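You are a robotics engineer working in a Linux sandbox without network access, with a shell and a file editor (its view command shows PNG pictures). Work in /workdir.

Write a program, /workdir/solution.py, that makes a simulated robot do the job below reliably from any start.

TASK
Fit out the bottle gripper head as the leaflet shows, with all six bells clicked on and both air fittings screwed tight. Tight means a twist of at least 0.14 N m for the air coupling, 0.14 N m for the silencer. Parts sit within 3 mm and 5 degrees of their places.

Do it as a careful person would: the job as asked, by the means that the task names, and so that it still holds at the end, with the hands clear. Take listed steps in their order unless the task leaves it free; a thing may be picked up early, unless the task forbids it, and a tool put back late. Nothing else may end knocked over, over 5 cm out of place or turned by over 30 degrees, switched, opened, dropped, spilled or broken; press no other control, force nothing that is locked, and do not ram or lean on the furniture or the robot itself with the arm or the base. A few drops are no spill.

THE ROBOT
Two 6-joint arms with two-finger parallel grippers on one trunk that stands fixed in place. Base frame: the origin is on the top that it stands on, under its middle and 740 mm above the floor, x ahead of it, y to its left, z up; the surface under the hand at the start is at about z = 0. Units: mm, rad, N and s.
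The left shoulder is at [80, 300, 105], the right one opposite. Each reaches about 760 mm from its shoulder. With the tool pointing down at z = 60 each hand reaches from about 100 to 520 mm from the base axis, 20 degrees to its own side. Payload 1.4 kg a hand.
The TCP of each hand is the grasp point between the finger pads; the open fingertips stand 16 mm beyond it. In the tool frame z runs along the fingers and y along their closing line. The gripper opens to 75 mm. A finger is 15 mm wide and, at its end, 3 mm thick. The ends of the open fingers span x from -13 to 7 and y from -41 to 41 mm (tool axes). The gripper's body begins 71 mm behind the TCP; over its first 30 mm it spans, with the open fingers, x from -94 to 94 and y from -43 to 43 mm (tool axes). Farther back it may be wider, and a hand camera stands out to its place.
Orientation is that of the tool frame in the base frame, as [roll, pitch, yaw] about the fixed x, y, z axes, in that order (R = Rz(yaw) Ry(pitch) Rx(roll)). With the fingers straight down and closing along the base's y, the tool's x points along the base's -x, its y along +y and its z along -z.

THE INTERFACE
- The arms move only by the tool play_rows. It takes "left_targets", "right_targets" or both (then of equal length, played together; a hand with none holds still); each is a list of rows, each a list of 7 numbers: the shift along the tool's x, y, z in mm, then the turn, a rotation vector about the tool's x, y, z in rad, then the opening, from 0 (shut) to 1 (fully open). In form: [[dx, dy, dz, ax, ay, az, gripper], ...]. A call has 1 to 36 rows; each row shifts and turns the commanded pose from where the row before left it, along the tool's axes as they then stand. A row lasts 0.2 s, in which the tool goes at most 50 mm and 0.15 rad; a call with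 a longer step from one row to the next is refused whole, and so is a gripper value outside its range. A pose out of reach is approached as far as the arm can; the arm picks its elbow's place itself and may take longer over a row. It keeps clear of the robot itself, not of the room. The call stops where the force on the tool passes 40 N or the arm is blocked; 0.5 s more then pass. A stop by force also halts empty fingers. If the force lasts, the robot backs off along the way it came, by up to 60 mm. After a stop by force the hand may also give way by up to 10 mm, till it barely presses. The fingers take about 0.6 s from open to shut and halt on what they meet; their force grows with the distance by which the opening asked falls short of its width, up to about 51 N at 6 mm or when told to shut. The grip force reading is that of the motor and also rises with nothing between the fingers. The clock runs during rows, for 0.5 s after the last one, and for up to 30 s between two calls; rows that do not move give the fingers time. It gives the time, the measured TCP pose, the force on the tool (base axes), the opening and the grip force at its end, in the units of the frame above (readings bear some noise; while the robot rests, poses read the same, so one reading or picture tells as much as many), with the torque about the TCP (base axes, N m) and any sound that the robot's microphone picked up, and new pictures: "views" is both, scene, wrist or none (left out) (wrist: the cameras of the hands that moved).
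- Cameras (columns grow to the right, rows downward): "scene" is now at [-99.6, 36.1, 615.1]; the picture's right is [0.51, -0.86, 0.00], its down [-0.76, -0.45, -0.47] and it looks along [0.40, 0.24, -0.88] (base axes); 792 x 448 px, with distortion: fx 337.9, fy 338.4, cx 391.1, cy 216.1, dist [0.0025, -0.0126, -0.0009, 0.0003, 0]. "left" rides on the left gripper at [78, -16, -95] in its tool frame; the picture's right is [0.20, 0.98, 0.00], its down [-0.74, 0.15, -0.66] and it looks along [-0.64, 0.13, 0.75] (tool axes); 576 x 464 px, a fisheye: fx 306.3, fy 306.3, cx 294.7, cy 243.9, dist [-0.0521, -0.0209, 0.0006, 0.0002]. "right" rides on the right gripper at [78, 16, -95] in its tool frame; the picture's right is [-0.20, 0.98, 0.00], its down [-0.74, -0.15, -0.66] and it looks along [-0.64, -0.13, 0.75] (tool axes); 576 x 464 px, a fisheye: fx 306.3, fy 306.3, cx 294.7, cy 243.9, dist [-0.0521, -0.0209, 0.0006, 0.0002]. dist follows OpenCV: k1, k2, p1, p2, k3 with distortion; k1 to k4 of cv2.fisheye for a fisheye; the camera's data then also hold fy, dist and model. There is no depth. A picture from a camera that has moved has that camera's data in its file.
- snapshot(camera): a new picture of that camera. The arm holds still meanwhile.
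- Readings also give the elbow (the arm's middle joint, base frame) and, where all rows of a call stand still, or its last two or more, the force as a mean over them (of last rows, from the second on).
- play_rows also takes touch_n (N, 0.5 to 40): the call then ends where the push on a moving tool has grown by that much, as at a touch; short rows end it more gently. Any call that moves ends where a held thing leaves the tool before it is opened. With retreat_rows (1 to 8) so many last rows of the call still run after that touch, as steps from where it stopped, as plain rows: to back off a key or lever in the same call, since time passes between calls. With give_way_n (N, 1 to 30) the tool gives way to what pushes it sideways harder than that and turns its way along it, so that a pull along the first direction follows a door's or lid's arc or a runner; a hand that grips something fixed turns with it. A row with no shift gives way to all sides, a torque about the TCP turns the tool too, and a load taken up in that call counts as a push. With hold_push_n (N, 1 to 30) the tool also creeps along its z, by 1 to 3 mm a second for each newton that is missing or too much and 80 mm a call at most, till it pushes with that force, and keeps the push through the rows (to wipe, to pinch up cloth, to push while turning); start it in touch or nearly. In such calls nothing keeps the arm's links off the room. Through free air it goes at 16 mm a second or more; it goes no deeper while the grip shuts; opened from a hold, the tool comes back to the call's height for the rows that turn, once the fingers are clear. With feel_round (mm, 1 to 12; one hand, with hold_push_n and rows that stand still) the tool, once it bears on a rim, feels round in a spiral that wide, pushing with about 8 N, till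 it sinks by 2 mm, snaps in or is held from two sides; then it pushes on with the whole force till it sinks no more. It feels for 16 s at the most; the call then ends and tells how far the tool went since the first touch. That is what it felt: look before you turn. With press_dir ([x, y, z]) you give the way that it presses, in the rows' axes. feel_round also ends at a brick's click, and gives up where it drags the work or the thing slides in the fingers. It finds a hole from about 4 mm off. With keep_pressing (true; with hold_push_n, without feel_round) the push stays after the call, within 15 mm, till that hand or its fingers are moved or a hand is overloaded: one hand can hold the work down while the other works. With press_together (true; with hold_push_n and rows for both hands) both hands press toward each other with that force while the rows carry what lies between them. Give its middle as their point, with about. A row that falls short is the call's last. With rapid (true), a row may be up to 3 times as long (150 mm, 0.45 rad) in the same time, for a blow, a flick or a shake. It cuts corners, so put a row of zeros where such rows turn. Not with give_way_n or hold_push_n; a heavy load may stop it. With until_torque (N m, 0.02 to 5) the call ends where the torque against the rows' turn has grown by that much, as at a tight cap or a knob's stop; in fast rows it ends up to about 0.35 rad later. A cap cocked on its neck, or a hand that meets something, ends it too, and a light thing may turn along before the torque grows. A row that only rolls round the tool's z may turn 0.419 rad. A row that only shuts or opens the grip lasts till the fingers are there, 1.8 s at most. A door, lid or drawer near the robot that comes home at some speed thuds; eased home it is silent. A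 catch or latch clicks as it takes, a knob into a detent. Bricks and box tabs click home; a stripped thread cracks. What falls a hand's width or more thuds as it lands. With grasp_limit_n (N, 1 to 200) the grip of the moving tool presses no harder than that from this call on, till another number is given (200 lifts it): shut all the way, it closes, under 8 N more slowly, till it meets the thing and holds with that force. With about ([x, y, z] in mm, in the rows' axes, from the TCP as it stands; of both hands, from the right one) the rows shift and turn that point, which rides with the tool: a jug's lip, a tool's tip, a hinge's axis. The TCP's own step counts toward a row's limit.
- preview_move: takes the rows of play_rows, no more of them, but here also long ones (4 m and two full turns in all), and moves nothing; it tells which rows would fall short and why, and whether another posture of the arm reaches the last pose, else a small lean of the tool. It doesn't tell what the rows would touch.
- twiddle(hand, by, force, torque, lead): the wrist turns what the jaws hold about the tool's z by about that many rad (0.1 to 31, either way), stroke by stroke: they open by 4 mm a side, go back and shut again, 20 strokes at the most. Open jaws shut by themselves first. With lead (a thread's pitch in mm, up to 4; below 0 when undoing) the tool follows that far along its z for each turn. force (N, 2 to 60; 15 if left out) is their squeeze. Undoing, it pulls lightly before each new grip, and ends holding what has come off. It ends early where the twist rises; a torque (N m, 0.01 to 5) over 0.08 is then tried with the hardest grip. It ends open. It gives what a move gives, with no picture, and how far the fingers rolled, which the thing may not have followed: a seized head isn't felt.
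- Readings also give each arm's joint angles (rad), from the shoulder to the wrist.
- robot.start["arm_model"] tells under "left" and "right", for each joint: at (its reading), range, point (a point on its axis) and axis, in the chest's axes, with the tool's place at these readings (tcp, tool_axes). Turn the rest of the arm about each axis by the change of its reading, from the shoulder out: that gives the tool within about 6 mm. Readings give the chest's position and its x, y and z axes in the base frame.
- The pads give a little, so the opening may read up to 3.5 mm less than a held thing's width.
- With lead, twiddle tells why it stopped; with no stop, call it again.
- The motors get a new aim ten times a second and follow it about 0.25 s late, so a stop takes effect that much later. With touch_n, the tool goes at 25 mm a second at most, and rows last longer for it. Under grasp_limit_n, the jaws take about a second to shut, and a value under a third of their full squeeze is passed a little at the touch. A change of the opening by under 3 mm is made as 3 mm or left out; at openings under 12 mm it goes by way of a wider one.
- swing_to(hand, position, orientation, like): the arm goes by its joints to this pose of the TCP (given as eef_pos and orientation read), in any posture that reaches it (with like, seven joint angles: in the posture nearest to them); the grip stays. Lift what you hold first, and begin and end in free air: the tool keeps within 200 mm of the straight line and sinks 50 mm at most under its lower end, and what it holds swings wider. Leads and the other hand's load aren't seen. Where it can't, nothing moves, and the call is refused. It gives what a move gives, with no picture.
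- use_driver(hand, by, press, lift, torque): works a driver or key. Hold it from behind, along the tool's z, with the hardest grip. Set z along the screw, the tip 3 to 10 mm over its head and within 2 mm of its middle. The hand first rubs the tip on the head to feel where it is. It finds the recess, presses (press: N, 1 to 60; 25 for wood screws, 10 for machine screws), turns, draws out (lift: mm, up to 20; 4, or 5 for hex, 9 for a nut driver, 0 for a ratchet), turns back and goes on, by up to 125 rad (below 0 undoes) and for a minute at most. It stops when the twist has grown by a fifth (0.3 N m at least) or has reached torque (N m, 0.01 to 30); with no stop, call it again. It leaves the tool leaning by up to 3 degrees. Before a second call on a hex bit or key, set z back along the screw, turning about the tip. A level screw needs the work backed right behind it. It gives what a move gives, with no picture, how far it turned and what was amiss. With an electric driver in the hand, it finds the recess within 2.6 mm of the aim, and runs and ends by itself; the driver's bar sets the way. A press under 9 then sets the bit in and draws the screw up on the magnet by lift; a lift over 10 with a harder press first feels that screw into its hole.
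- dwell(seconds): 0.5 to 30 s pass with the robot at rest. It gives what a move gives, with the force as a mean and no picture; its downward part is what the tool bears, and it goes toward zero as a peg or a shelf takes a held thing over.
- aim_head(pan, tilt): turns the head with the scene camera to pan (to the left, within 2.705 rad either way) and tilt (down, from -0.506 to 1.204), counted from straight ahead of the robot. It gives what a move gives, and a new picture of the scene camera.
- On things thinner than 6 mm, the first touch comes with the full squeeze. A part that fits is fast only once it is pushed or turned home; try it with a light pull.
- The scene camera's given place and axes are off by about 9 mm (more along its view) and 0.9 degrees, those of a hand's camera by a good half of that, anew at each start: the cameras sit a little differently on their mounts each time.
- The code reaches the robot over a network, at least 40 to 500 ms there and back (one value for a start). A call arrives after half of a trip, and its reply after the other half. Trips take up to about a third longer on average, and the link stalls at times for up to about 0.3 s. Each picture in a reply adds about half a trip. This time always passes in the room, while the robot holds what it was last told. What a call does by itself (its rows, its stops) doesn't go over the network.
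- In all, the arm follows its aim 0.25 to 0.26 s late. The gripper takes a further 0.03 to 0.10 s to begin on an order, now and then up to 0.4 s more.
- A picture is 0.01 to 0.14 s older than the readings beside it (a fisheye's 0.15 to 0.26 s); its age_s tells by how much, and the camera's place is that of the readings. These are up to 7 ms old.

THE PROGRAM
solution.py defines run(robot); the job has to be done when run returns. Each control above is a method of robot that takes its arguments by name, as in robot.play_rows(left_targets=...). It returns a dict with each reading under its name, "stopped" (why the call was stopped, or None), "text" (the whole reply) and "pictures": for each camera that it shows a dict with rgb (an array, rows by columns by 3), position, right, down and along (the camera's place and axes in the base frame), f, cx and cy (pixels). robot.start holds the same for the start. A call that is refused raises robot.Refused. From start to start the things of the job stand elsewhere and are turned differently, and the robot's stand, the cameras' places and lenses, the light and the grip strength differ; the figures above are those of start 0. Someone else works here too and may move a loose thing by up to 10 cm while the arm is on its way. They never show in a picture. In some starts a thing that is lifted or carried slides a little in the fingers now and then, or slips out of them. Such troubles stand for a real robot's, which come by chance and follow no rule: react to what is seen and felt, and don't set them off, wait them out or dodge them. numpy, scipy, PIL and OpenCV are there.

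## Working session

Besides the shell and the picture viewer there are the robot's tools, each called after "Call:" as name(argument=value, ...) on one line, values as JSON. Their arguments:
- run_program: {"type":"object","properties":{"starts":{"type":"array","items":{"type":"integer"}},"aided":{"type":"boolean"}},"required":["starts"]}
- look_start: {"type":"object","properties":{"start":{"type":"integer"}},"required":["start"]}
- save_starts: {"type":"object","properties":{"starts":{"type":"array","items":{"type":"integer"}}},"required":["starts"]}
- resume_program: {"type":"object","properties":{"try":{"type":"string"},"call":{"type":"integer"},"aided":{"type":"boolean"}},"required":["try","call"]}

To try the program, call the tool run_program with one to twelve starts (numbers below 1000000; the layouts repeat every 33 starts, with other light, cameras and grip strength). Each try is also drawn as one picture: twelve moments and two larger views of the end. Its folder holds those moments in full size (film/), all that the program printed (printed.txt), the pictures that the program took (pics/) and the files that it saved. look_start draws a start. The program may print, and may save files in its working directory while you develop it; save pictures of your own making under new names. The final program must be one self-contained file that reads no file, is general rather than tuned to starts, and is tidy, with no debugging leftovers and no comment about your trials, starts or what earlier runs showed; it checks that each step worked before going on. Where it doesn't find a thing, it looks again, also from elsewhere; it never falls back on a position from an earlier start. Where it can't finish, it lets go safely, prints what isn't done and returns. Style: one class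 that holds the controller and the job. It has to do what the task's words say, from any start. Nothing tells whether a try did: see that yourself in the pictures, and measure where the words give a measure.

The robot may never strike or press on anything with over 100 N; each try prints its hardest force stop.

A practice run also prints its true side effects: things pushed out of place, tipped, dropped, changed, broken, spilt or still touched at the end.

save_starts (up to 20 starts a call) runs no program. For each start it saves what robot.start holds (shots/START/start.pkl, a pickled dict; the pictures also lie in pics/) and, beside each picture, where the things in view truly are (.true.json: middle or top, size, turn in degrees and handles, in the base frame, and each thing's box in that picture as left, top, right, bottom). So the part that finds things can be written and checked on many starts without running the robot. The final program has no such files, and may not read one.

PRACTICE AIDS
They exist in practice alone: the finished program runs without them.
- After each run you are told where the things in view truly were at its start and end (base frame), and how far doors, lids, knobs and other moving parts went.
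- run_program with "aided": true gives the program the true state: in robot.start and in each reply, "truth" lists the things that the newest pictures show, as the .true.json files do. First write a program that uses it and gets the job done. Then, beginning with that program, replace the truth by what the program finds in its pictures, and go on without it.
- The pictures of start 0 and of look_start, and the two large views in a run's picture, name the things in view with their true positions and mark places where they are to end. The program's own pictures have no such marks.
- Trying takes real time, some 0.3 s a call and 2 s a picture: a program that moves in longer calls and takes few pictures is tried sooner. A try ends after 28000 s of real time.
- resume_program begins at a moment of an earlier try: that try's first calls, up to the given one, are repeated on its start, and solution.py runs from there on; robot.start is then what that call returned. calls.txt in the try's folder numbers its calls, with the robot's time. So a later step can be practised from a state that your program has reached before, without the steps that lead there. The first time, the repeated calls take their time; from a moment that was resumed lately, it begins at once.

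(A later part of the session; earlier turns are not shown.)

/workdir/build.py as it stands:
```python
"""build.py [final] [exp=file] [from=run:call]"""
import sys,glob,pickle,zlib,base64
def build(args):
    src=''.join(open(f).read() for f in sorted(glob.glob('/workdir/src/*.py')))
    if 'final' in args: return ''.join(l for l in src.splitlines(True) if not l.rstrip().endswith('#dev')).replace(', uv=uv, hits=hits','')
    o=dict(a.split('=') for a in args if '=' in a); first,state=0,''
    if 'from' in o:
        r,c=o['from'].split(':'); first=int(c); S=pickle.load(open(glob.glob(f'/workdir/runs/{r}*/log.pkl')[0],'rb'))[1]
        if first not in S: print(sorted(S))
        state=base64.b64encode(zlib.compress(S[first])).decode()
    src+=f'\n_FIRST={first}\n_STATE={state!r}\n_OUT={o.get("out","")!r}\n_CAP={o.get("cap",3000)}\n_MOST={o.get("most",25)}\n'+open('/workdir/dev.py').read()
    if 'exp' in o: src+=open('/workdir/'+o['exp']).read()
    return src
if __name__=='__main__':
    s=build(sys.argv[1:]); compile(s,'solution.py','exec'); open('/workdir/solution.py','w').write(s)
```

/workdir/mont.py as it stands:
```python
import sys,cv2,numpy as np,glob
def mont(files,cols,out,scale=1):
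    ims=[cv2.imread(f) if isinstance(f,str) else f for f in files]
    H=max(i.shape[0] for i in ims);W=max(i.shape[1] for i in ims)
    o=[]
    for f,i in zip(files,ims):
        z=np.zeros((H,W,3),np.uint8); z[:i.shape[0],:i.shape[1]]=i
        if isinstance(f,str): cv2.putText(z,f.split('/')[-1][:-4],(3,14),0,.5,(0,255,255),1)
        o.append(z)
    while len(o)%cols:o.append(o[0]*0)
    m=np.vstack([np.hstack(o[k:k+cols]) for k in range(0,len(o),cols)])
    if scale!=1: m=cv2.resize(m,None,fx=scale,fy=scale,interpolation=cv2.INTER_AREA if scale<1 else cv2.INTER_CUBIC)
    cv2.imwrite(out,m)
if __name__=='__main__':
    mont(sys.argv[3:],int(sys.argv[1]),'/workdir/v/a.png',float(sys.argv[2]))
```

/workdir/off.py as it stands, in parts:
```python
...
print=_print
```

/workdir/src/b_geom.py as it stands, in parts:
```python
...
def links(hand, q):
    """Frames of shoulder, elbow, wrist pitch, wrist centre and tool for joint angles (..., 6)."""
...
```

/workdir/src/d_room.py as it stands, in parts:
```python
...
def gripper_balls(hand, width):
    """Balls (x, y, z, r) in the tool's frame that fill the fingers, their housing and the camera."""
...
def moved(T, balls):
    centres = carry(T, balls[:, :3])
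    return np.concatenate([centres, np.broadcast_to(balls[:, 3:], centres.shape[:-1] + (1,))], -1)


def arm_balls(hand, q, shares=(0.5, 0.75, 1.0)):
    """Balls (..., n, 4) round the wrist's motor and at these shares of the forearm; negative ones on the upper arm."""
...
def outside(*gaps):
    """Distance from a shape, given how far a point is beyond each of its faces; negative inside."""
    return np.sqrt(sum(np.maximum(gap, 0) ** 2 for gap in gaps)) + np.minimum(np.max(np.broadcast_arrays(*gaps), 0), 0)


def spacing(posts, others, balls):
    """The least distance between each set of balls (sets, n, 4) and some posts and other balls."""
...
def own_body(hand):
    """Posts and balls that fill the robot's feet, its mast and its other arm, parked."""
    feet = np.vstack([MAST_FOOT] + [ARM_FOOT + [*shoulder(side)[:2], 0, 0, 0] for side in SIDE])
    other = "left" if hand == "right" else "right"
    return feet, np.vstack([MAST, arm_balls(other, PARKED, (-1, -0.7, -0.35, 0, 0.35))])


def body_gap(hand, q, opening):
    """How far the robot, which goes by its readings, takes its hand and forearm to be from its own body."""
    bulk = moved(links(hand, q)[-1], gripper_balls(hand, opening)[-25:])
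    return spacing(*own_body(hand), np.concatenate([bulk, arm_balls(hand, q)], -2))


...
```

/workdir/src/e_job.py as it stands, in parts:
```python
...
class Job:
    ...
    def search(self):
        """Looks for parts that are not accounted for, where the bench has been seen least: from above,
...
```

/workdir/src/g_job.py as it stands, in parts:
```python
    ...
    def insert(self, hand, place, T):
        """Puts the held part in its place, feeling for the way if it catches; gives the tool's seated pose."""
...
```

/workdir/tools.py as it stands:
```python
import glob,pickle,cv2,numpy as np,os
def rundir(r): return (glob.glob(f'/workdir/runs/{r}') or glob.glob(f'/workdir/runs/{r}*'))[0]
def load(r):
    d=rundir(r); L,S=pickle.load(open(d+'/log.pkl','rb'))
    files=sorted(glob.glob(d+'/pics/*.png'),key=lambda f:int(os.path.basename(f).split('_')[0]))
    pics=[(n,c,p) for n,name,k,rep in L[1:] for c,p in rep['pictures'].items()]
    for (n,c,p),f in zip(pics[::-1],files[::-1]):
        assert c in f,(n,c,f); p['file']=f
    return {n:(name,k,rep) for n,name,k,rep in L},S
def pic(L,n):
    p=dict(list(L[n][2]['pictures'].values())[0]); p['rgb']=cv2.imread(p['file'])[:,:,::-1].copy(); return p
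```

```bash
cd /workdir && cat off.py && cat > u11.py <<'E'
exec(open('off.py').read())
import re,collections
out=sum([pickle.load(open(f'runs/029_start{s}/prev.pkl','rb')) for s in (5,7,8)],[])
good=[];bad=[];why=collections.Counter()
for h,foot,op,qs,t in out:
    m=re.search(r'short: row (\d+).*?\(row \d+: (.*?); short by ([\d.]+) mm and ([\d.]+)',t)
    if not m: good+=[(*q,op) for q in qs[7:]]; why['ok',foot,op]+=1; continue
    k=int(m[1])-1; good+=[(*q,op) for q in qs[7:k]]; why[m[2][:40],foot,op,k>7]+=1
    if 'body' in m[2] and k>7: bad.append((*qs[k],op))
for k,v in sorted(why.items(),key=str): print(k,v)
good=np.array(good);bad=np.array(bad); print(len(good),len(bad))
pickle.dump((good,bad),open('selfcol2.pkl','wb'))
def bg(A): return np.concatenate([body_gap('left',A[A[:,6]==o,:6],o) for o in (71,20)])
g,b=bg(good),bg(bad)
print(np.histogram(g,[-99,-10,0,10,20,23,30,40,60,999])[0]); print(np.histogram(b,[-99,-10,0,10,20,23,30,40,60,999])[0])
bad=np.vstack([bad[bad[:,6]==o] for o in (71,20)])
for q,x in zip(bad[b>15],b[b>15]):
    T=links('left',q[:6])[-1]
    print(q[6],round(x),T[:3,3].round(),T[:3,0].round(1),T[:3,2].round(1),q[:6].round(1))
E
python3 u11.py | head -120
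```

```text
"""offline: exec the dev build, rebuild views from a run"""
import build,pickle,sys
exec(build.build(['out=/tmp/']))
from tools import *
from mont import mont
def job_at(L,S,n):
    class R: start=L[n][2]; Refused=ValueError
    job=Job(R); job.__dict__.update(pickle.loads(S[max(k for k in S if k<=n)])); return job
def view_at(L,S,n):
    job=job_at(L,S,n); h=list(L[n][2]['pictures'])[0]; v=_develop(pic(L,n)); v.n=n; v.hand=h; v.angles=job.angles(h)
    v.pose=job.tool(h)@camera_mount(h,job.errors[h]); cover_gripper(v,job.tool(h),job.reply[h+'_width']); return job,v
def draw(v,fits,k=2,half=None):
    im=cv2.resize(np.clip(v.rgb,0,255).astype(np.uint8)[:,:,::-1],None,fx=k,fy=k,interpolation=cv2.INTER_CUBIC)
    for f in fits:
        if f is None: continue
        for u,h in zip(f.uv,f.hits): cv2.circle(im,tuple(np.rint((u+.5)*k-.5).astype(int).tolist()),1,(0,255,0) if h else (255,0,255),-1)
    if half:
        c=(fits[0].uv.min(0)+fits[0].uv.max(0))/2*k; im=cv2.getRectSubPix(im,(2*half,2*half),tuple(c.tolist()))
    return im
print=_print
("the arm would meet the robot's body", -1, 20, False) 38
("the arm would meet the robot's body", -1, 20, True) 26
("the arm would meet the robot's body", -1, 71, False) 91
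("the arm would meet the robot's body", -1, 71, True) 179
("the arm would meet the robot's body", 1, 20, False) 29
("the arm would meet the robot's body", 1, 20, True) 54
("the arm would meet the robot's body", 1, 71, False) 149
("the arm would meet the robot's body", 1, 71, True) 159
('ok', -1, 20) 163
('ok', -1, 71) 353
('ok', 1, 20) 157
('ok', 1, 71) 352
('the arm would meet the other arm', -1, 20, False) 11
('the arm would meet the other arm', -1, 20, True) 2
('the arm would meet the other arm', -1, 71, False) 29
('the arm would meet the other arm', -1, 71, True) 8
24536 418
[ 741 1025 1761 2563  874 1974 2919 4699 7980]
[78 66 85 91 16 21 40 21  0]
71.0 46 [104. 156.  28.] [-1.  0. -0.] [ 0. -0. -1.] [ 1.  -0.3  2.5  1.   1.6  1. ]
71.0 36 [  6. 175.  64.] [-0.7  0.7  0. ] [ 0.  0. -1.] [ 1.7 -0.4  2.4  1.2  1.6  0.9]
71.0 43 [101. 199.  63.] [-0.9  0.3  0.4] [-0.4  0.1 -0.9] [ 0.7 -0.1  2.3  1.3  1.4  0.4]
71.0 26 [118. 168.  68.] [ 0.5  0.5 -0.7] [-0.5 -0.5 -0.7] [ 0.6 -0.5  2.5  1.3  0.9 -1.8]
71.0 20 [ 43. 180.  70.] [-0.5  0.9 -0.1] [ 0.  -0.1 -1. ] [ 1.6 -0.5  2.4  1.2  1.6  0.5]
71.0 47 [ 49. 150.  64.] [-0.8  0.5 -0.2] [ 0.1 -0.1 -1. ] [ 1.6 -0.5  2.4  1.1  1.7  1. ]
71.0 30 [ 64. 159.  70.] [-1.  -0.1 -0. ] [ 0.  0. -1.] [ 1.2 -0.5  2.4  1.2  1.6  1.3]
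71.0 39 [ 78. 158.  70.] [-1.   0.2 -0. ] [ 0. -0. -1.] [ 1.2 -0.4  2.4  1.2  1.6  1. ]
71.0 19 [121. 191.  70.] [ 0.7  0.7 -0. ] [ 0. -0. -1.] [ 1.4 -0.5  2.4  1.2  1.6 -1. ]
71.0 24 [ 69. 191.  70.] [-0.5  0.8  0.3] [-0.1  0.3 -1. ] [ 1.3 -0.2  2.3  1.3  1.5  0.2]
71.0 16 [-65. 282.  58.] [ 0.1  1.  -0.2] [-0.  -0.2 -1. ] [ 3.  -0.6  2.5  1.2  1.8  1.3]
71.0 32 [ 30. 184.  69.] [-0.5  0.7  0.5] [-0.2  0.4 -0.9] [ 1.4 -0.   2.3  1.3  1.4  0.4]
71.0 37 [ 22. 154.  57.] [-0.9  0.   0.4] [-0.4  0.  -0.9] [ 1.1 -0.3  2.5  1.1  1.2  1.1]
71.0 41 [ 36. 173.  70.] [-0.6  0.8 -0. ] [ 0. -0. -1.] [ 1.6 -0.4  2.4  1.2  1.6  0.6]
71.0 30 [ 203. -129.   38.] [-0.7 -0.2 -0.7] [ 0.6  0.2 -0.7] [1.4 0.8 1.1 1.4 2.3 1.8]
71.0 17 [  67. -174.   68.] [-0.5  0.6 -0.7] [ 0.4 -0.5 -0.7] [1.7 0.4 1.6 0.5 2.1 0.7]
71.0 16 [ 113. -182.   68.] [-0.2  0.8 -0.6] [ 0.2 -0.6 -0.8] [1.5 0.4 1.6 0.5 1.7 0.1]
71.0 15 [  47. -133.   34.] [-0.9  0.5  0. ] [-0.  0. -1.] [1.5 0.8 1.1 1.3 1.6 1. ]
71.0 36 [  25. -142.   34.] [-1.  -0.1  0.2] [-0.2 -0.  -1. ] [1.5 0.7 1.3 1.1 1.3 1.6]
71.0 21 [ 138. -199.   38.] [-0.1  0.7 -0.7] [ 0.1 -0.7 -0.7] [ 1.4  0.5  1.7  0.2  1.6 -0. ]
71.0 20 [ 121. -193.   63.] [ 0.2  0.8 -0.5] [-0.1 -0.5 -0.8] [ 1.4  0.6  1.4  0.7  1.4 -0.3]
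71.0 16 [  69. -150.   70.] [ 1.   0.2 -0. ] [-0.  0. -1.] [ 1.6  0.8  0.9  1.4  1.6 -1.3]
71.0 36 [  69. -139.   27.] [ 0.9  0.  -0.5] [-0.5 -0.  -0.9] [ 1.4  0.7  1.2  1.3  1.  -1.7]
71.0 21 [  24. -153.   58.] [-1.   0.1 -0.2] [ 0.2 -0.  -1. ] [1.6 0.8 1.  1.3 1.8 1.5]
71.0 19 [  33. -130.   28.] [-1.   0.3 -0. ] [ 0. -0. -1.] [1.5 0.7 1.2 1.2 1.6 1.3]
71.0 21 [158. 250.  39.] [0.1 0.9 0.4] [ 0.1  0.4 -0.9] [ 1.1 -0.1  2.5  1.2  1.8 -0.6]
71.0 19 [ 11. 174.  70.] [ 0.8 -0.6 -0. ] [-0.  0. -1.] [ 2.3 -0.6  2.4  1.3  1.6 -1.5]
71.0 40 [102. 138.  34.] [ 1.  -0.1 -0. ] [-0.  0. -1.] [ 1.6 -0.4  2.5  1.   1.6 -1.6]
71.0 48 [ 49. 132.  28.] [-1.  -0.2 -0. ] [ 0. -0. -1.] [ 1.4 -0.4  2.5  1.   1.6  1.6]
71.0 31 [ 31. 141.  28.] [ 1.  -0.3 -0. ] [-0. -0. -1.] [ 2.  -0.4  2.5  1.   1.6 -1.4]
71.0 45 [ 91. 147.  52.] [-1.  -0.2  0.1] [-0.1 -0.  -1. ] [ 1.  -0.4  2.4  1.1  1.5  1.3]
71.0 29 [  67. -133.   40.] [-0.9  0.4  0. ] [-0.  0. -1.] [1.5 0.8 1.1 1.3 1.6 1. ]
71.0 34 [  41. -154.   68.] [ 0.7  0.2 -0.7] [-0.6 -0.2 -0.7] [ 1.4  0.6  1.3  1.1  0.8 -1.3]
71.0 17 [  40. -138.   34.] [-0.8  0.6 -0.1] [ 0.1 -0.1 -1. ] [1.6 0.7 1.2 1.2 1.7 0.9]
71.0 22 [  29. -162.   69.] [ 0.7  0.5 -0.5] [-0.4 -0.3 -0.9] [ 1.6  0.6  1.4  0.9  1.1 -0.9]
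71.0 40 [  75. -169.   69.] [-0.9 -0.1  0.5] [-0.5 -0.1 -0.9] [1.3 0.9 0.9 1.4 1.1 1.4]
71.0 16 [ 117. -239.   68.] [ 0.5  0.6 -0.7] [-0.4 -0.5 -0.8] [ 1.3  0.8  1.   0.9  1.  -0.8]
71.0 21 [  66. -153.   70.] [ 1.   0.1 -0. ] [-0. -0. -1.] [ 1.7  0.8  1.   1.4  1.6 -1.4]
71.0 16 [  59. -179.   70.] [-1.  -0.3 -0. ] [ 0.  0. -1.] [1.5 0.9 0.8 1.5 1.6 1.8]
71.0 15 [ 66. 175.  70.] [ 1.   0.1 -0. ] [-0. -0. -1.] [ 1.9 -0.5  2.4  1.3  1.6 -1.2]
71.0 23 [182. 293.  52.] [-0.5 -0.9 -0. ] [ 0.  0. -1.] [-0.2 -0.5  2.5  1.1  1.6  0.9]
71.0 18 [142. 261. 130.] [-0.9 -0.4 -0.1] [ 0.1  0.  -1. ] [ 0.2 -0.6  2.2  1.5  1.6  0.6]
71.0 20 [151. 223.  46.] [-1.  -0.2 -0.2] [ 0.2  0.  -1. ] [ 0.6 -0.6  2.5  1.1  1.7  0.8]
71.0 38 [ 53. 177.  70.] [-0.8  0.6  0.1] [-0.1  0.1 -1. ] [ 1.3 -0.3  2.4  1.2  1.5  0.6]
71.0 21 [-74. 264.  62.] [ 0.6 -0.5 -0.6] [-0.5  0.4 -0.8] [ 2.4 -0.7  2.6  1.1  0.9 -1.3]
71.0 43 [ 52. 150.  70.] [-1.   0.2 -0. ] [ 0. -0. -1.] [ 1.4 -0.4  2.4  1.2  1.6  1.1]
71.0 32 [127. 155.  27.] [-0.8 -0.3 -0.5] [ 0.5  0.2 -0.8] [ 1.5 -0.3  2.5  1.1  2.1  1.9]
71.0 17 [154. 255.  76.] [-0.9 -0.4  0. ] [ 0. -0. -1.] [ 0.2 -0.5  2.4  1.3  1.6  0.6]
71.0 21 [-12. 210.  70.] [0.2 1.  0.2] [ 0.   0.2 -1. ] [ 2.1 -0.3  2.3  1.3  1.5  0.3]
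71.0 46 [ 28. 163.  64.] [0.9 0.1 0.3] [ 0.3  0.  -0.9] [ 2.3 -0.2  2.3  1.2  1.8 -0.7]
71.0 19 [147. 200.  57.] [-0.9 -0.1 -0.5] [ 0.5  0.1 -0.9] [ 1.2 -0.7  2.5  1.1  2.1  1.3]
71.0 32 [  78. -145.   58.] [ 1.  -0.1 -0. ] [-0. -0. -1.] [ 1.6  0.7  1.1  1.3  1.6 -1.6]
71.0 30 [  76. -162.   70.] [-1. -0. -0.] [ 0.  0. -1.] [1.4 0.8 0.9 1.4 1.6 1.5]
71.0 21 [  93. -154.   40.] [-0.2  0.9 -0.3] [ 0.1 -0.3 -0.9] [1.5 0.6 1.4 0.8 1.6 0.1]
71.0 16 [ 53. 170.  75.] [ 0.8  0.3 -0.5] [-0.4 -0.2 -0.9] [ 1.3 -0.7  2.5  1.3  1.1 -1.4]
71.0 18 [ 98. 192.  70.] [ 0.7  0.7 -0. ] [ 0. -0. -1.] [ 1.5 -0.5  2.4  1.2  1.6 -0.8]
71.0 34 [ 99. 159.  70.] [1.  0.1 0.1] [ 0.1  0.  -1. ] [ 1.7 -0.5  2.4  1.2  1.7 -1.3]
71.0 19 [-63. 295.  52.] [ 0.1 -0.9  0.3] [ 0.  -0.3 -0.9] [-2.6 -0.3  2.5  1.2  1.8 -0.8]
71.0 15 [173. 260.  70.] [-0.6 -0.8 -0. ] [ 0. -0. -1.] [ 0.  -0.5  2.4  1.2  1.6  1. ]
71.0 33 [ 31. 156.  69.] [-0.7  0.5 -0.5] [ 0.4 -0.3 -0.9] [ 2.  -0.6  2.4  1.2  2.1  1.4]
71.0 30 [ 27. 161.  70.] [-1.   0.1 -0.2] [ 0.2 -0.  -1. ] [ 1.7 -0.5  2.4  1.3  1.8  1.7]
71.0 22 [ 35. 170.  70.] [ 1.  -0.1 -0.1] [-0.1  0.  -1. ] [ 2.  -0.5  2.4  1.2  1.5 -1.3]
71.0 41 [ 29. 176.  70.] [-0.6  0.8 -0. ] [-0. -0. -1.] [ 1.6 -0.4  2.4  1.2  1.6  0.6]
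71.0 19 [-16. 194.  58.] [ 0.9 -0.4 -0.3] [-0.3  0.1 -1. ] [ 2.1 -0.6  2.5  1.2  1.3 -1.4]
71.0 45 [ 70. 146.  64.] [-1.   0.1 -0.1] [ 0.1 -0.  -1. ] [ 1.3 -0.4  2.4  1.1  1.7  1.2]
71.0 43 [  85. -145.   34.] [-1. -0. -0.] [ 0. -0. -1.] [1.4 0.7 1.2 1.2 1.6 1.4]
71.0 43 [  69. -148.   64.] [-1.  0. -0.] [ 0. -0. -1.] [1.5 0.7 1.  1.4 1.6 1.4]
71.0 19 [  52. -148.   64.] [ 0.9  0.5 -0.2] [-0.2 -0.1 -1. ] [ 1.6  0.7  1.1  1.2  1.4 -1. ]
71.0 19 [  32. -164.   70.] [-1.  -0.2 -0. ] [ 0. -0. -1.] [1.5 0.8 1.  1.4 1.6 1.7]
71.0 23 [  39. -158.   70.] [ 1.  -0.2 -0.2] [-0.1  0.  -1. ] [ 1.7  0.8  0.9  1.4  1.4 -1.7]
71.0 19 [  56. -159.   70.] [ 1.   0.1 -0. ] [-0.  0. -1.] [ 1.7  0.8  0.9  1.4  1.6 -1.4]
71.0 19 [  68. -132.   34.] [-0.8  0.6 -0. ] [ 0. -0. -1.] [1.5 0.8 1.1 1.3 1.6 0.8]
71.0 45 [  82. -147.   52.] [-1.   0.1 -0. ] [ 0. -0. -1.] [1.4 0.8 1.1 1.3 1.6 1.4]
71.0 41 [  82. -142.   28.] [-1. -0. -0.] [ 0. -0. -1.] [1.4 0.7 1.2 1.2 1.6 1.4]
71.0 17 [103. 190.  76.] [-1.  0. -0.] [ 0. -0. -1.] [ 0.9 -0.5  2.4  1.3  1.6  0.9]
71.0 50 [ 59. 138.  34.] [-1.  -0.1 -0. ] [ 0.  0. -1.] [ 1.3 -0.4  2.5  1.   1.6  1.4]
71.0 39 [179. 209.  28.] [0.7 0.7 0.2] [ 0.2  0.2 -1. ] [ 1.2 -0.3  2.5  1.   1.8 -1.1]
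71.0 16 [ 56. 190.  81.] [-0.9  0.2  0.4] [-0.4  0.1 -0.9] [ 1.  -0.3  2.4  1.4  1.3  0.7]
71.0 21 [-25. 279. 124.] [ 0.7  0.8 -0. ] [-0. -0. -1.] [ 2.7 -0.6  2.2  1.5  1.6  0.4]
71.0 15 [ 60. 169.  70.] [ 1.  -0.3 -0. ] [-0.  0. -1.] [ 1.9 -0.6  2.5  1.3  1.6 -1.5]
71.0 17 [169. 292.  82.] [-0.6 -0.8 -0. ] [ 0.  0. -1.] [-0.2 -0.5  2.4  1.3  1.6  0.7]
71.0 25 [134. 187.  64.] [ 0.8  0.6 -0.2] [-0.1 -0.1 -1. ] [ 1.1 -0.5  2.4  1.2  1.4 -1.4]
71.0 24 [153. 203.  57.] [ 0.2  0.9 -0.4] [-0.1 -0.4 -0.9] [ 0.6 -0.6  2.5  1.1  1.2 -1.2]
71.0 23 [187. 297.  46.] [-0.3 -0.9 -0. ] [ 0.  0. -1.] [-0.3 -0.5  2.5  1.1  1.6  1. ]
71.0 26 [202. 301.  51.] [-0.5  0.7 -0.5] [ 0.3 -0.5 -0.8] [-0.4 -0.6  2.6  1.1  1.  -1.3]
71.0 37 [ 30. 159.  70.] [-0.6  0.8 -0. ] [-0. -0. -1.] [ 1.6 -0.4  2.3  1.2  1.6  0.7]
71.0 38 [ 20. 150.  40.] [-0.9  0.5 -0. ] [-0. -0. -1.] [ 1.6 -0.3  2.4  1.   1.6  1. ]
71.0 32 [ 61. 154.  70.] [-0.9 -0.2 -0.2] [ 0.2  0.1 -1. ] [ 1.5 -0.5  2.4  1.3  1.8  1.8]
71.0 17 [ 73. 199. 124.] [ 0.7  0.7 -0. ] [-0. -0. -1.] [ 1.7 -0.6  2.2  1.5  1.6 -0.7]
71.0 37 [  63. -137.   34.] [-1.  -0.1 -0.1] [ 0.1  0.  -1. ] [1.5 0.7 1.3 1.2 1.6 1.6]
71.0 21 [  68. -184.   62.] [ 0.1  0.7 -0.7] [-0.1 -0.7 -0.7] [ 1.5  0.4  1.8  0.3  1.5 -0.1]
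71.0 25 [  14. -159.   64.] [-1.  -0.2 -0. ] [ 0. -0. -1.] [1.6 0.7 1.1 1.3 1.6 1.8]
71.0 16 [ 106. -163.   46.] [-0.1  0.9 -0.3] [ 0.  -0.3 -0.9] [1.5 0.6 1.3 0.9 1.6 0. ]
71.0 27 [  97. -149.   52.] [-0.7  0.7 -0.3] [ 0.2 -0.2 -0.9] [1.5 0.6 1.3 1.  1.8 0.7]
71.0 26 [  56. -162.   70.] [-1.  -0.1 -0. ] [ 0. -0. -1.] [1.5 0.8 0.9 1.4 1.6 1.5]
71.0 32 [  84. -165.   70.] [-1.  -0.1 -0. ] [ 0. -0. -1.] [1.4 0.8 0.9 1.4 1.6 1.5]
71.0 34 [ 103. -153.   46.] [-0.8  0.5 -0.3] [ 0.3 -0.1 -1. ] [1.5 0.7 1.2 1.1 1.8 1. ]
71.0 34 [157. 182.  28.] [ 0.9  0.4 -0. ] [-0. -0. -1.] [ 1.2 -0.5  2.6  1.   1.6 -1.6]
71.0 19 [188. 293.  52.] [-0.1 -1.  -0. ] [-0.  0. -1.] [-0.3 -0.5  2.5  1.2  1.6  1.2]
71.0 18 [144. 259. 124.] [-0.9 -0.3  0. ] [-0.  0. -1.] [ 0.2 -0.6  2.2  1.5  1.6  0.5]
71.0 26 [ 59. 188.  70.] [-0.7  0.7 -0. ] [ 0. -0. -1.] [ 1.4 -0.5  2.4  1.2  1.6  0.5]
```

```bash
cd /workdir && cat > u12.py <<'E'
exec(open('off.py').read())
good,bad=pickle.load(open('selfcol2.pkl','rb'))
good=good[np.random.default_rng(0).random(len(good))<.5]
g1,b1=pickle.load(open('selfcol.pkl','rb'))
g1=np.insert(g1[::3],6,45,1);b1=np.insert(b1,6,45,1)
good=np.vstack([good,g1]);bad=np.vstack([bad,b1])
def balls(A):
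    B=np.zeros((len(A),len(gripper_balls('left',1))+4,4))
    for o in (71,45,20):
        k=A[:,6]==o; B[k]=np.concatenate([moved(links('left',A[k,:6])[-1],gripper_balls('left',o)),arm_balls('left',A[k,:6])],-2)
    return B.astype(np.float32)
G,B=balls(good),balls(bad)
def box(B,hx,hy,top,c=(60,300)):
    return (outside(abs(B[...,0]-c[0])-hx,abs(abs(B[...,1])-c[1])-hy,B[...,2]-top)-B[...,3]).min(-1)
g0=spacing(*own_body('left'),G[:,-29:]); b0=spacing(*own_body('left'),B[:,-29:])
if __name__=='__main__':
  res=[]
  for hx in (30,36,45,55):
    for hy in (90,100,110,120):
      for top in (30,40,50,55,60):
        g=box(G[:,:-29],hx,hy,top); b=box(B[:,:-29],hx,hy,top)
        th=np.sort(g)[8]; res.append(((b<th).sum(),hx,hy,top,round(float(th),1)))
  for r in sorted(res)[::-1][:10]: print(r)
E
python3 u12.py
```

```text
(np.int64(152), 36, 100, 55, 3.5)
(np.int64(143), 30, 100, 50, 7.7)
(np.int64(138), 30, 110, 60, -2.1)
(np.int64(125), 36, 100, 50, 4.9)
(np.int64(124), 30, 100, 55, 4.0)
(np.int64(119), 36, 110, 60, -4.5)
(np.int64(109), 45, 100, 60, -3.7)
(np.int64(105), 36, 100, 60, -1.0)
(np.int64(104), 30, 110, 55, -0.5)
(np.int64(95), 36, 110, 55, -1.3)
```

```bash
cd /workdir && cat > u13.py <<'E'
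__name__='x'
exec(open('u12.py').read())
res=[]
for hx in (32,34,36,38):
    for hy in (98,100,102,104):
      for top in (53,55,57):
        g=box(G[:,:-29],hx,hy,top); b=box(B[:,:-29],hx,hy,top)
        th=np.sort(g)[4]; res.append((int((b<th).sum()),hx,hy,top,round(float(th),1)))
for r in sorted(res)[::-1][:5]: print(r)
g=box(G,36,100,56);b=box(B,36,100,56)
bins=[-99,-10,-5,0,3,6,10,15,20,30,999]
print(np.histogram(g,bins)[0]);print(np.histogram(b,bins)[0])
left=(b>6)
print('rest',np.histogram(b0[left],[-99,-10,0,10,20,23,30,40,60,999])[0])
# fingers vs everything
gf=spacing(*own_body('left'),G[:,:-29]); bf=spacing(*own_body('left'),B[:,:-29])
print('fing',np.histogram(gf,bins)[0],np.histogram(bf[left],bins)[0])
for q,x,y,z in zip(bad,b,b0,bf):
    if x>6 and y>15:
        T=links('left',q[:6])[-1]
        print(q[6],round(x),round(y),round(z),T[:3,3].round(),T[:3,0].round(1),T[:3,2].round(1),q[:6].round(1))
E
python3 u13.py
```

```text
(141, 36, 98, 53, 4.6)
(139, 34, 98, 53, 5.2)
(137, 36, 98, 55, 3.6)
(135, 32, 100, 53, 4.9)
(135, 32, 98, 53, 5.8)
[    0     1     5    13    88   118   268   342   837 17649]
[  5   5  97  49  43  49  45  19  35 717]
rest [280 216 181 103  17  19  28  20   1]
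fing [    8    14    43    44    95   137   304   418  1084 17174] [ 47  37  71  40  48  81 101 106 110 224]
71.0 6 26 32 [118. 168.  68.] [ 0.5  0.5 -0.7] [-0.5 -0.5 -0.7] [ 0.6 -0.5  2.5  1.3  0.9 -1.8]
71.0 15 47 40 [ 49. 150.  64.] [-0.8  0.5 -0.2] [ 0.1 -0.1 -1. ] [ 1.6 -0.5  2.4  1.1  1.7  1. ]
71.0 47 16 20 [-65. 282.  58.] [ 0.1  1.  -0.2] [-0.  -0.2 -1. ] [ 3.  -0.6  2.5  1.2  1.8  1.3]
20.0 11 32 40 [ 77. 173.  64.] [-0.9 -0.2 -0.3] [ 0.3  0.1 -0.9] [ 1.6 -0.5  2.4  1.3  1.9  1.8]
71.0 6 15 29 [  47. -133.   34.] [-0.9  0.5  0. ] [-0.  0. -1.] [1.5 0.8 1.1 1.3 1.6 1. ]
71.0 11 36 22 [  25. -142.   34.] [-1.  -0.1  0.2] [-0.2 -0.  -1. ] [1.5 0.7 1.3 1.1 1.3 1.6]
71.0 11 16 38 [  69. -150.   70.] [ 1.   0.2 -0. ] [-0.  0. -1.] [ 1.6  0.8  0.9  1.4  1.6 -1.3]
71.0 8 36 15 [  69. -139.   27.] [ 0.9  0.  -0.5] [-0.5 -0.  -0.9] [ 1.4  0.7  1.2  1.3  1.  -1.7]
71.0 9 19 29 [  33. -130.   28.] [-1.   0.3 -0. ] [ 0. -0. -1.] [1.5 0.7 1.2 1.2 1.6 1.3]
71.0 12 40 29 [102. 138.  34.] [ 1.  -0.1 -0. ] [-0.  0. -1.] [ 1.6 -0.4  2.5  1.   1.6 -1.6]
71.0 9 48 22 [ 49. 132.  28.] [-1.  -0.2 -0. ] [ 0. -0. -1.] [ 1.4 -0.4  2.5  1.   1.6  1.6]
71.0 8 45 30 [ 91. 147.  52.] [-1.  -0.2  0.1] [-0.1 -0.  -1. ] [ 1.  -0.4  2.4  1.1  1.5  1.3]
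20.0 7 37 18 [ 83. 169.  34.] [-1.  -0.2 -0. ] [ 0.  0. -1.] [ 1.1 -0.5  2.6  1.1  1.6  1.3]
71.0 11 29 27 [  67. -133.   40.] [-0.9  0.4  0. ] [-0.  0. -1.] [1.5 0.8 1.1 1.3 1.6 1. ]
71.0 6 34 40 [  41. -154.   68.] [ 0.7  0.2 -0.7] [-0.6 -0.2 -0.7] [ 1.4  0.6  1.3  1.1  0.8 -1.3]
71.0 7 17 31 [  40. -138.   34.] [-0.8  0.6 -0.1] [ 0.1 -0.1 -1. ] [1.6 0.7 1.2 1.2 1.7 0.9]
71.0 8 21 40 [  66. -153.   70.] [ 1.   0.1 -0. ] [-0. -0. -1.] [ 1.7  0.8  1.   1.4  1.6 -1.4]
71.0 47 23 25 [182. 293.  52.] [-0.5 -0.9 -0. ] [ 0.  0. -1.] [-0.2 -0.5  2.5  1.1  1.6  0.9]
71.0 65 18 9 [142. 261. 130.] [-0.9 -0.4 -0.1] [ 0.1  0.  -1. ] [ 0.2 -0.6  2.2  1.5  1.6  0.6]
71.0 38 20 24 [151. 223.  46.] [-1.  -0.2 -0.2] [ 0.2  0.  -1. ] [ 0.6 -0.6  2.5  1.1  1.7  0.8]
71.0 16 21 30 [-74. 264.  62.] [ 0.6 -0.5 -0.6] [-0.5  0.4 -0.8] [ 2.4 -0.7  2.6  1.1  0.9 -1.3]
71.0 12 43 46 [ 52. 150.  70.] [-1.   0.2 -0. ] [ 0. -0. -1.] [ 1.4 -0.4  2.4  1.2  1.6  1.1]
71.0 37 17 18 [154. 255.  76.] [-0.9 -0.4  0. ] [ 0. -0. -1.] [ 0.2 -0.5  2.4  1.3  1.6  0.6]
71.0 35 19 25 [147. 200.  57.] [-0.9 -0.1 -0.5] [ 0.5  0.1 -0.9] [ 1.2 -0.7  2.5  1.1  2.1  1.3]
20.0 9 34 29 [ 35. 174.  52.] [-1.   0.1  0.3] [-0.3  0.  -1. ] [ 1.1 -0.4  2.5  1.2  1.3  1. ]
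20.0 11 33 28 [ 59. 172.  52.] [-1.   0.   0.1] [-0.1  0.  -1. ] [ 1.2 -0.5  2.5  1.2  1.5  1.1]
71.0 14 32 35 [  78. -145.   58.] [ 1.  -0.1 -0. ] [-0. -0. -1.] [ 1.6  0.7  1.1  1.3  1.6 -1.6]
71.0 14 21 26 [  93. -154.   40.] [-0.2  0.9 -0.3] [ 0.1 -0.3 -0.9] [1.5 0.6 1.4 0.8 1.6 0.1]
71.0 42 19 21 [-63. 295.  52.] [ 0.1 -0.9  0.3] [ 0.  -0.3 -0.9] [-2.6 -0.3  2.5  1.2  1.8 -0.8]
71.0 42 15 18 [173. 260.  70.] [-0.6 -0.8 -0. ] [ 0. -0. -1.] [ 0.  -0.5  2.4  1.2  1.6  1. ]
71.0 12 33 39 [ 31. 156.  69.] [-0.7  0.5 -0.5] [ 0.4 -0.3 -0.9] [ 2.  -0.6  2.4  1.2  2.1  1.4]
71.0 17 19 24 [-16. 194.  58.] [ 0.9 -0.4 -0.3] [-0.3  0.1 -1. ] [ 2.1 -0.6  2.5  1.2  1.3 -1.4]
71.0 14 45 40 [ 70. 146.  64.] [-1.   0.1 -0.1] [ 0.1 -0.  -1. ] [ 1.3 -0.4  2.4  1.1  1.7  1.2]
20.0 9 29 27 [ 83. 163.  33.] [-0.8  0.5 -0.4] [ 0.4 -0.2 -0.9] [ 1.6 -0.7  2.6  1.   2.   1. ]
71.0 7 43 17 [  85. -145.   34.] [-1. -0. -0.] [ 0. -0. -1.] [1.4 0.7 1.2 1.2 1.6 1.4]
71.0 13 43 40 [  69. -148.   64.] [-1.  0. -0.] [ 0. -0. -1.] [1.5 0.7 1.  1.4 1.6 1.4]
71.0 12 19 34 [  52. -148.   64.] [ 0.9  0.5 -0.2] [-0.2 -0.1 -1. ] [ 1.6  0.7  1.1  1.2  1.4 -1. ]
71.0 6 19 28 [  68. -132.   34.] [-0.8  0.6 -0. ] [ 0. -0. -1.] [1.5 0.8 1.1 1.3 1.6 0.8]
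71.0 10 45 29 [  82. -147.   52.] [-1.   0.1 -0. ] [ 0. -0. -1.] [1.4 0.8 1.1 1.3 1.6 1.4]
71.0 8 41 16 [  82. -142.   28.] [-1. -0. -0.] [ 0. -0. -1.] [1.4 0.7 1.2 1.2 1.6 1.4]
20.0 8 34 14 [  79. -166.   27.] [ 0.7  0.5 -0.5] [-0.4 -0.3 -0.8] [ 1.4  0.6  1.5  0.8  1.1 -1. ]
71.0 9 50 18 [ 59. 138.  34.] [-1.  -0.1 -0. ] [ 0.  0. -1.] [ 1.3 -0.4  2.5  1.   1.6  1.4]
71.0 9 16 16 [ 56. 190.  81.] [-0.9  0.2  0.4] [-0.4  0.1 -0.9] [ 1.  -0.3  2.4  1.4  1.3  0.7]
71.0 55 21 16 [-25. 279. 124.] [ 0.7  0.8 -0. ] [-0. -0. -1.] [ 2.7 -0.6  2.2  1.5  1.6  0.4]
71.0 41 17 18 [169. 292.  82.] [-0.6 -0.8 -0. ] [ 0.  0. -1.] [-0.2 -0.5  2.4  1.3  1.6  0.7]
71.0 6 25 29 [134. 187.  64.] [ 0.8  0.6 -0.2] [-0.1 -0.1 -1. ] [ 1.1 -0.5  2.4  1.2  1.4 -1.4]
71.0 15 24 29 [153. 203.  57.] [ 0.2  0.9 -0.4] [-0.1 -0.4 -0.9] [ 0.6 -0.6  2.5  1.1  1.2 -1.2]
71.0 47 23 26 [187. 297.  46.] [-0.3 -0.9 -0. ] [ 0.  0. -1.] [-0.3 -0.5  2.5  1.1  1.6  1. ]
71.0 22 26 33 [202. 301.  51.] [-0.5  0.7 -0.5] [ 0.3 -0.5 -0.8] [-0.4 -0.6  2.6  1.1  1.  -1.3]
71.0 14 37 46 [ 30. 159.  70.] [-0.6  0.8 -0. ] [-0. -0. -1.] [ 1.6 -0.4  2.3  1.2  1.6  0.7]
71.0 10 38 20 [ 20. 150.  40.] [-0.9  0.5 -0. ] [-0. -0. -1.] [ 1.6 -0.3  2.4  1.   1.6  1. ]
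71.0 7 32 36 [ 61. 154.  70.] [-0.9 -0.2 -0.2] [ 0.2  0.1 -1. ] [ 1.5 -0.5  2.4  1.3  1.8  1.8]
71.0 53 17 13 [ 73. 199. 124.] [ 0.7  0.7 -0. ] [-0. -0. -1.] [ 1.7 -0.6  2.2  1.5  1.6 -0.7]
71.0 15 37 20 [  63. -137.   34.] [-1.  -0.1 -0.1] [ 0.1  0.  -1. ] [1.5 0.7 1.3 1.2 1.6 1.6]
71.0 11 16 28 [ 106. -163.   46.] [-0.1  0.9 -0.3] [ 0.  -0.3 -0.9] [1.5 0.6 1.3 0.9 1.6 0. ]
71.0 11 27 31 [  97. -149.   52.] [-0.7  0.7 -0.3] [ 0.2 -0.2 -0.9] [1.5 0.6 1.3 1.  1.8 0.7]
71.0 48 19 23 [188. 293.  52.] [-0.1 -1.  -0. ] [-0.  0. -1.] [-0.3 -0.5  2.5  1.2  1.6  1.2]
71.0 61 18 13 [144. 259. 124.] [-0.9 -0.3  0. ] [-0.  0. -1.] [ 0.2 -0.6  2.2  1.5  1.6  0.5]
71.0 43 16 19 [-56. 308.  70.] [ 0.4  0.9 -0. ] [-0.  0. -1.] [ 2.9 -0.5  2.4  1.2  1.6  0.9]
71.0 7 50 45 [ 84. 154.  70.] [-1.   0.1  0.3] [-0.3  0.  -1. ] [ 0.9 -0.2  2.3  1.2  1.4  0.8]
71.0 24 17 21 [147. 210.  64.] [-0.8 -0.6 -0. ] [ 0. -0. -1.] [ 0.5 -0.5  2.5  1.2  1.6  1.1]
20.0 9 39 30 [117. 222.  63.] [-0.9  0.   0.4] [-0.4  0.  -0.9] [ 0.5 -0.1  2.4  1.3  1.4  0.4]
71.0 13 38 17 [  65. -137.   28.] [-1.  -0.1 -0. ] [ 0. -0. -1.] [1.5 0.7 1.3 1.2 1.6 1.6]
71.0 13 53 29 [  63. -143.   51.] [-0.9 -0.   0.4] [-0.4 -0.  -0.9] [1.3 0.8 1.1 1.3 1.1 1.3]
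71.0 14 26 37 [ 106. -167.   57.] [-0.1  0.9 -0.5] [ 0.1 -0.5 -0.9] [1.5 0.5 1.5 0.6 1.6 0. ]
71.0 9 32 20 [  28. -143.   33.] [ 0.7  0.6 -0.4] [-0.3 -0.2 -0.9] [ 1.6  0.6  1.4  0.9  1.3 -0.7]
45.0 66 18 42 [159. 288. 103.] [-1.   0.  -0.1] [ 0.1 -0.  -1. ] [ 0.1 -0.6  2.3  1.3  1.6  0.1]
45.0 44 20 36 [177. 241.  61.] [-0.8 -0.4 -0.5] [ 0.4  0.2 -0.9] [ 0.7 -0.7  2.5  1.1  2.   1.1]
45.0 45 31 26 [135. 263. 111.] [-0.8  0.6  0. ] [-0.  0. -1.] [ 0.5 -0.5  2.3  1.4  1.6 -0.1]
45.0 58 19 24 [174. 265.  95.] [ 0.   1.  -0.2] [ 0.1 -0.2 -1. ] [ 0.4 -0.7  2.4  1.3  1.4 -1.2]
45.0 51 34 38 [178. 241.  51.] [ 0.3  0.8 -0.5] [-0.2 -0.4 -0.9] [ 0.2 -0.5  2.5  1.2  1.1 -1.7]
45.0 43 16 33 [157. 282.  86.] [-0.8  0.6  0.1] [-0.  0. -1.] [ 0.4 -0.5  2.3  1.3  1.6 -0.3]
45.0 13 28 32 [138. 201.  57.] [ 0.7  0.6 -0.4] [-0.3 -0.3 -0.9] [ 0.7 -0.6  2.5  1.3  1.2 -1.7]
45.0 6 48 35 [ 49. 170.  61.] [-0.6  0.7  0.3] [-0.3  0.2 -0.9] [ 1.3 -0.1  2.3  1.2  1.4  0.4]
45.0 24 46 40 [ 68. 149.  57.] [ 0.8  0.5 -0.4] [-0.4 -0.2 -0.9] [ 1.3 -0.6  2.5  1.1  1.2 -1.3]
45.0 11 32 31 [ 138. -186.   41.] [-0.3  0.6 -0.7] [ 0.3 -0.7 -0.7] [1.5 0.4 1.9 0.1 1.9 0.3]
45.0 17 18 23 [112. 197.  89.] [-0.9 -0.4 -0.1] [ 0.1  0.1 -1. ] [ 0.9 -0.6  2.4  1.4  1.7  1.4]
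45.0 35 16 46 [ -6. 213. 104.] [ 0.7  0.7 -0.1] [-0.1 -0.1 -1. ] [ 2.3 -0.6  2.3  1.3  1.6 -0.2]
45.0 32 17 31 [-36. 218.  61.] [-0.1  0.9 -0.4] [ 0.  -0.4 -0.9] [ 2.7 -0.7  2.5  1.2  2.   1.2]
45.0 17 30 15 [ -8. 267.  83.] [0.8 0.6 0.3] [ 0.3  0.2 -0.9] [ 2.6 -0.3  2.3  1.4  1.5  0.1]
45.0 36 31 34 [ 33. 211. 108.] [ 0.5  0.8 -0. ] [-0. -0. -1.] [ 1.9 -0.6  2.3  1.4  1.6 -0.2]
45.0 57 20 17 [ -6. 248. 126.] [ 0.9  0.4 -0.2] [-0.2 -0.1 -1. ] [ 2.5 -0.8  2.3  1.4  1.5 -0.3]
45.0 66 18 18 [-46. 273. 120.] [ 0.   1.  -0.1] [-0.  -0.1 -1. ] [ 2.7 -0.6  2.3  1.5  1.7  1.1]
45.0 58 22 30 [182. 301.  64.] [-0.4  0.9 -0.1] [ 0.1 -0.1 -1. ] [ 0.2 -0.6  2.5  1.2  1.5 -1. ]
45.0 19 28 13 [128. 273.  79.] [-0.9  0.2  0.4] [-0.3  0.1 -0.9] [ 0.3 -0.2  2.3  1.4  1.5  0.1]
45.0 48 27 18 [144. 277. 113.] [-0.6  0.7  0.2] [-0.1  0.2 -1. ] [ 0.6 -0.4  2.3  1.5  1.7 -0.3]
45.0 65 18 49 [168. 278. 100.] [-0.9  0.4 -0.1] [ 0.1 -0.  -1. ] [ 0.2 -0.5  2.3  1.3  1.6 -0.2]
45.0 34 20 25 [154. 226.  81.] [ 0.5  0.8 -0.3] [-0.1 -0.2 -1. ] [ 0.7 -0.7  2.4  1.3  1.3 -1.4]
45.0 17 52 41 [ 76. 155.  64.] [-1.  -0.1  0.3] [-0.3 -0.  -1. ] [ 0.9 -0.3  2.4  1.2  1.3  1. ]
45.0 50 20 20 [158. 269. 105.] [0.1 0.9 0.4] [ 0.   0.4 -0.9] [ 1.  -0.3  2.3  1.5  1.8 -0.6]
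45.0 11 61 22 [ 85. 158.  41.] [-0.9  0.1  0.4] [-0.4  0.  -0.9] [ 0.8 -0.   2.4  1.1  1.3  0.7]
45.0 32 31 34 [167. 241.  50.] [0.2 1.  0.1] [ 0.   0.1 -1. ] [ 0.9 -0.5  2.5  1.1  1.6 -0.9]
45.0 35 17 11 [120. 245. 102.] [-1.   0.   0.2] [-0.2 -0.  -1. ] [ 0.3 -0.5  2.3  1.4  1.5  0.3]
45.0 25 25 39 [147. 191.  51.] [-0.8 -0.1 -0.6] [ 0.6  0.1 -0.8] [ 1.5 -0.6  2.6  1.2  2.3  1.6]
45.0 140 21 8 [ 67.  11. 101.] [-0.4  0.9  0.2] [-0.2  0.1 -1. ] [1.4 0.3 1.6 1.4 1.4 0.3]
45.0 16 27 43 [  38. -157.   67.] [ 0.8  0.5 -0.4] [-0.3 -0.2 -0.9] [ 1.6  0.6  1.2  1.1  1.2 -0.9]
45.0 11 40 39 [ -2. 171.  56.] [-0.5  0.5 -0.7] [ 0.5 -0.5 -0.7] [ 2.6 -0.4  2.5  1.3  2.3  1.9]
45.0 7 38 29 [ 46. 165.  55.] [0.9 0.3 0.4] [ 0.4  0.1 -0.9] [ 2.2 -0.1  2.4  1.2  1.8 -0.6]
45.0 67 16 38 [148. 240. 128.] [-0.7  0.6 -0.4] [ 0.3 -0.2 -0.9] [ 0.6 -0.8  2.3  1.3  1.5 -0.1]
45.0 33 29 26 [148. 250.  90.] [-0.   1.   0.3] [-0.   0.3 -1. ] [ 1.  -0.3  2.3  1.4  1.7 -0.5]
45.0 24 22 43 [117. 217.  95.] [-0.4  0.9  0. ] [-0.  0. -1.] [ 1.  -0.5  2.3  1.3  1.6 -0.1]
45.0 50 25 25 [162. 295.  99.] [-0.4  0.9  0.2] [-0.1  0.2 -1. ] [ 0.5 -0.4  2.3  1.4  1.7 -0.6]
45.0 49 22 102 [205. 159.  97.] [-0.2  0.6 -0.8] [ 0.2 -0.7 -0.6] [ 0.4 -0.8  2.6  0.7  0.9 -0.6]
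45.0 31 19 18 [138. 249.  87.] [-0.9 -0.4  0.2] [-0.2 -0.1 -1. ] [ 0.2 -0.4  2.4  1.4  1.5  0.5]
45.0 32 21 30 [143. 213.  46.] [-1.  -0.2 -0.2] [ 0.2  0.  -1. ] [ 0.8 -0.6  2.6  1.1  1.8  1. ]
45.0 69 17 6 [108. 248. 141.] [-0.5  0.7 -0.4] [ 0.3 -0.4 -0.9] [ 0.8 -1.   2.3  1.5  1.5 -0.2]
45.0 50 26 31 [169. 236.  68.] [-0.6 -0.5 -0.5] [ 0.4  0.4 -0.8] [ 1.  -0.5  2.5  1.3  2.1  1.7]
45.0 22 18 42 [135. 226.  88.] [-0.4  0.9  0.1] [-0.   0.1 -1. ] [ 0.9 -0.4  2.3  1.3  1.6 -0.2]
45.0 50 16 15 [101. 223. 123.] [-0.1  0.9 -0.3] [ 0.  -0.3 -1. ] [ 1.1 -0.8  2.3  1.4  1.5 -0.3]
45.0 11 25 35 [ 121. -170.   51.] [-0.5  0.7 -0.5] [ 0.3 -0.4 -0.8] [1.5 0.5 1.5 0.6 1.9 0.5]
45.0 28 23 6 [ 73. 232. 100.] [-0.5  0.8  0.2] [-0.1  0.2 -1. ] [ 1.2 -0.4  2.3  1.5  1.5  0.1]
45.0 24 15 20 [  7. 199.  98.] [-0.6  0.8 -0.2] [ 0.1 -0.2 -1. ] [ 2.  -0.7  2.4  1.3  1.8  1. ]
45.0 6 41 28 [ 33. 164.  51.] [ 1.   0.1 -0.2] [-0.2 -0.  -1. ] [ 1.9 -0.5  2.5  1.1  1.4 -1.2]
45.0 11 38 44 [ 30. 164.  73.] [ 1.   0.  -0.2] [-0.2 -0.  -1. ] [ 1.9 -0.6  2.4  1.2  1.4 -1.2]
45.0 16 45 42 [-15. 153.  27.] [-0.3  0.5 -0.8] [ 0.4 -0.7 -0.6] [ 2.7 -0.4  2.6  1.   2.5  1.7]
45.0 31 29 19 [ 27. 211. 104.] [0.9 0.2 0.4] [ 0.4  0.1 -0.9] [ 2.5 -0.3  2.3  1.5  1.8 -0.4]
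45.0 58 20 25 [179. 322.  77.] [-0.  -0.8 -0.6] [ 0.   0.6 -0.8] [ 0.4 -0.5  2.4  1.5  2.2  2. ]
45.0 21 25 24 [129. 204.  38.] [-1.  -0.2 -0. ] [ 0. -0. -1.] [ 0.7 -0.5  2.6  1.1  1.6  0.9]
45.0 67 18 45 [159. 263. 115.] [-0.9  0.4 -0.2] [ 0.2 -0.1 -1. ] [ 0.4 -0.7  2.3  1.3  1.6 -0. ]
45.0 22 18 17 [ 69. 208.  96.] [-0.9  0.4  0.3] [-0.3  0.1 -0.9] [ 0.9 -0.4  2.3  1.4  1.4  0.4]
45.0 33 36 17 [113. 251. 105.] [-0.7  0.6  0.2] [-0.2  0.2 -1. ] [ 0.7 -0.4  2.3  1.5  1.6  0. ]
45.0 58 17 11 [103. 240. 131.] [-0.4  0.8 -0.3] [ 0.2 -0.3 -0.9] [ 0.9 -0.9  2.3  1.4  1.5 -0.1]
45.0 12 19 42 [  98. -161.   63.] [-0.9  0.2 -0.3] [ 0.3 -0.1 -0.9] [1.5 0.8 1.  1.3 1.9 1.3]
45.0 17 44 42 [ 74. 157.  65.] [ 1.   0.2 -0. ] [-0. -0. -1.] [ 1.7 -0.5  2.4  1.2  1.5 -1.2]
45.0 42 32 23 [153. 266.  99.] [-0.3  0.9  0.3] [-0.1  0.3 -0.9] [ 0.8 -0.3  2.3  1.4  1.8 -0.4]
45.0 9 38 42 [-11. 154.  29.] [-0.3  0.6 -0.8] [ 0.3 -0.7 -0.7] [ 2.7 -0.5  2.7  0.9  2.4  1.5]
```

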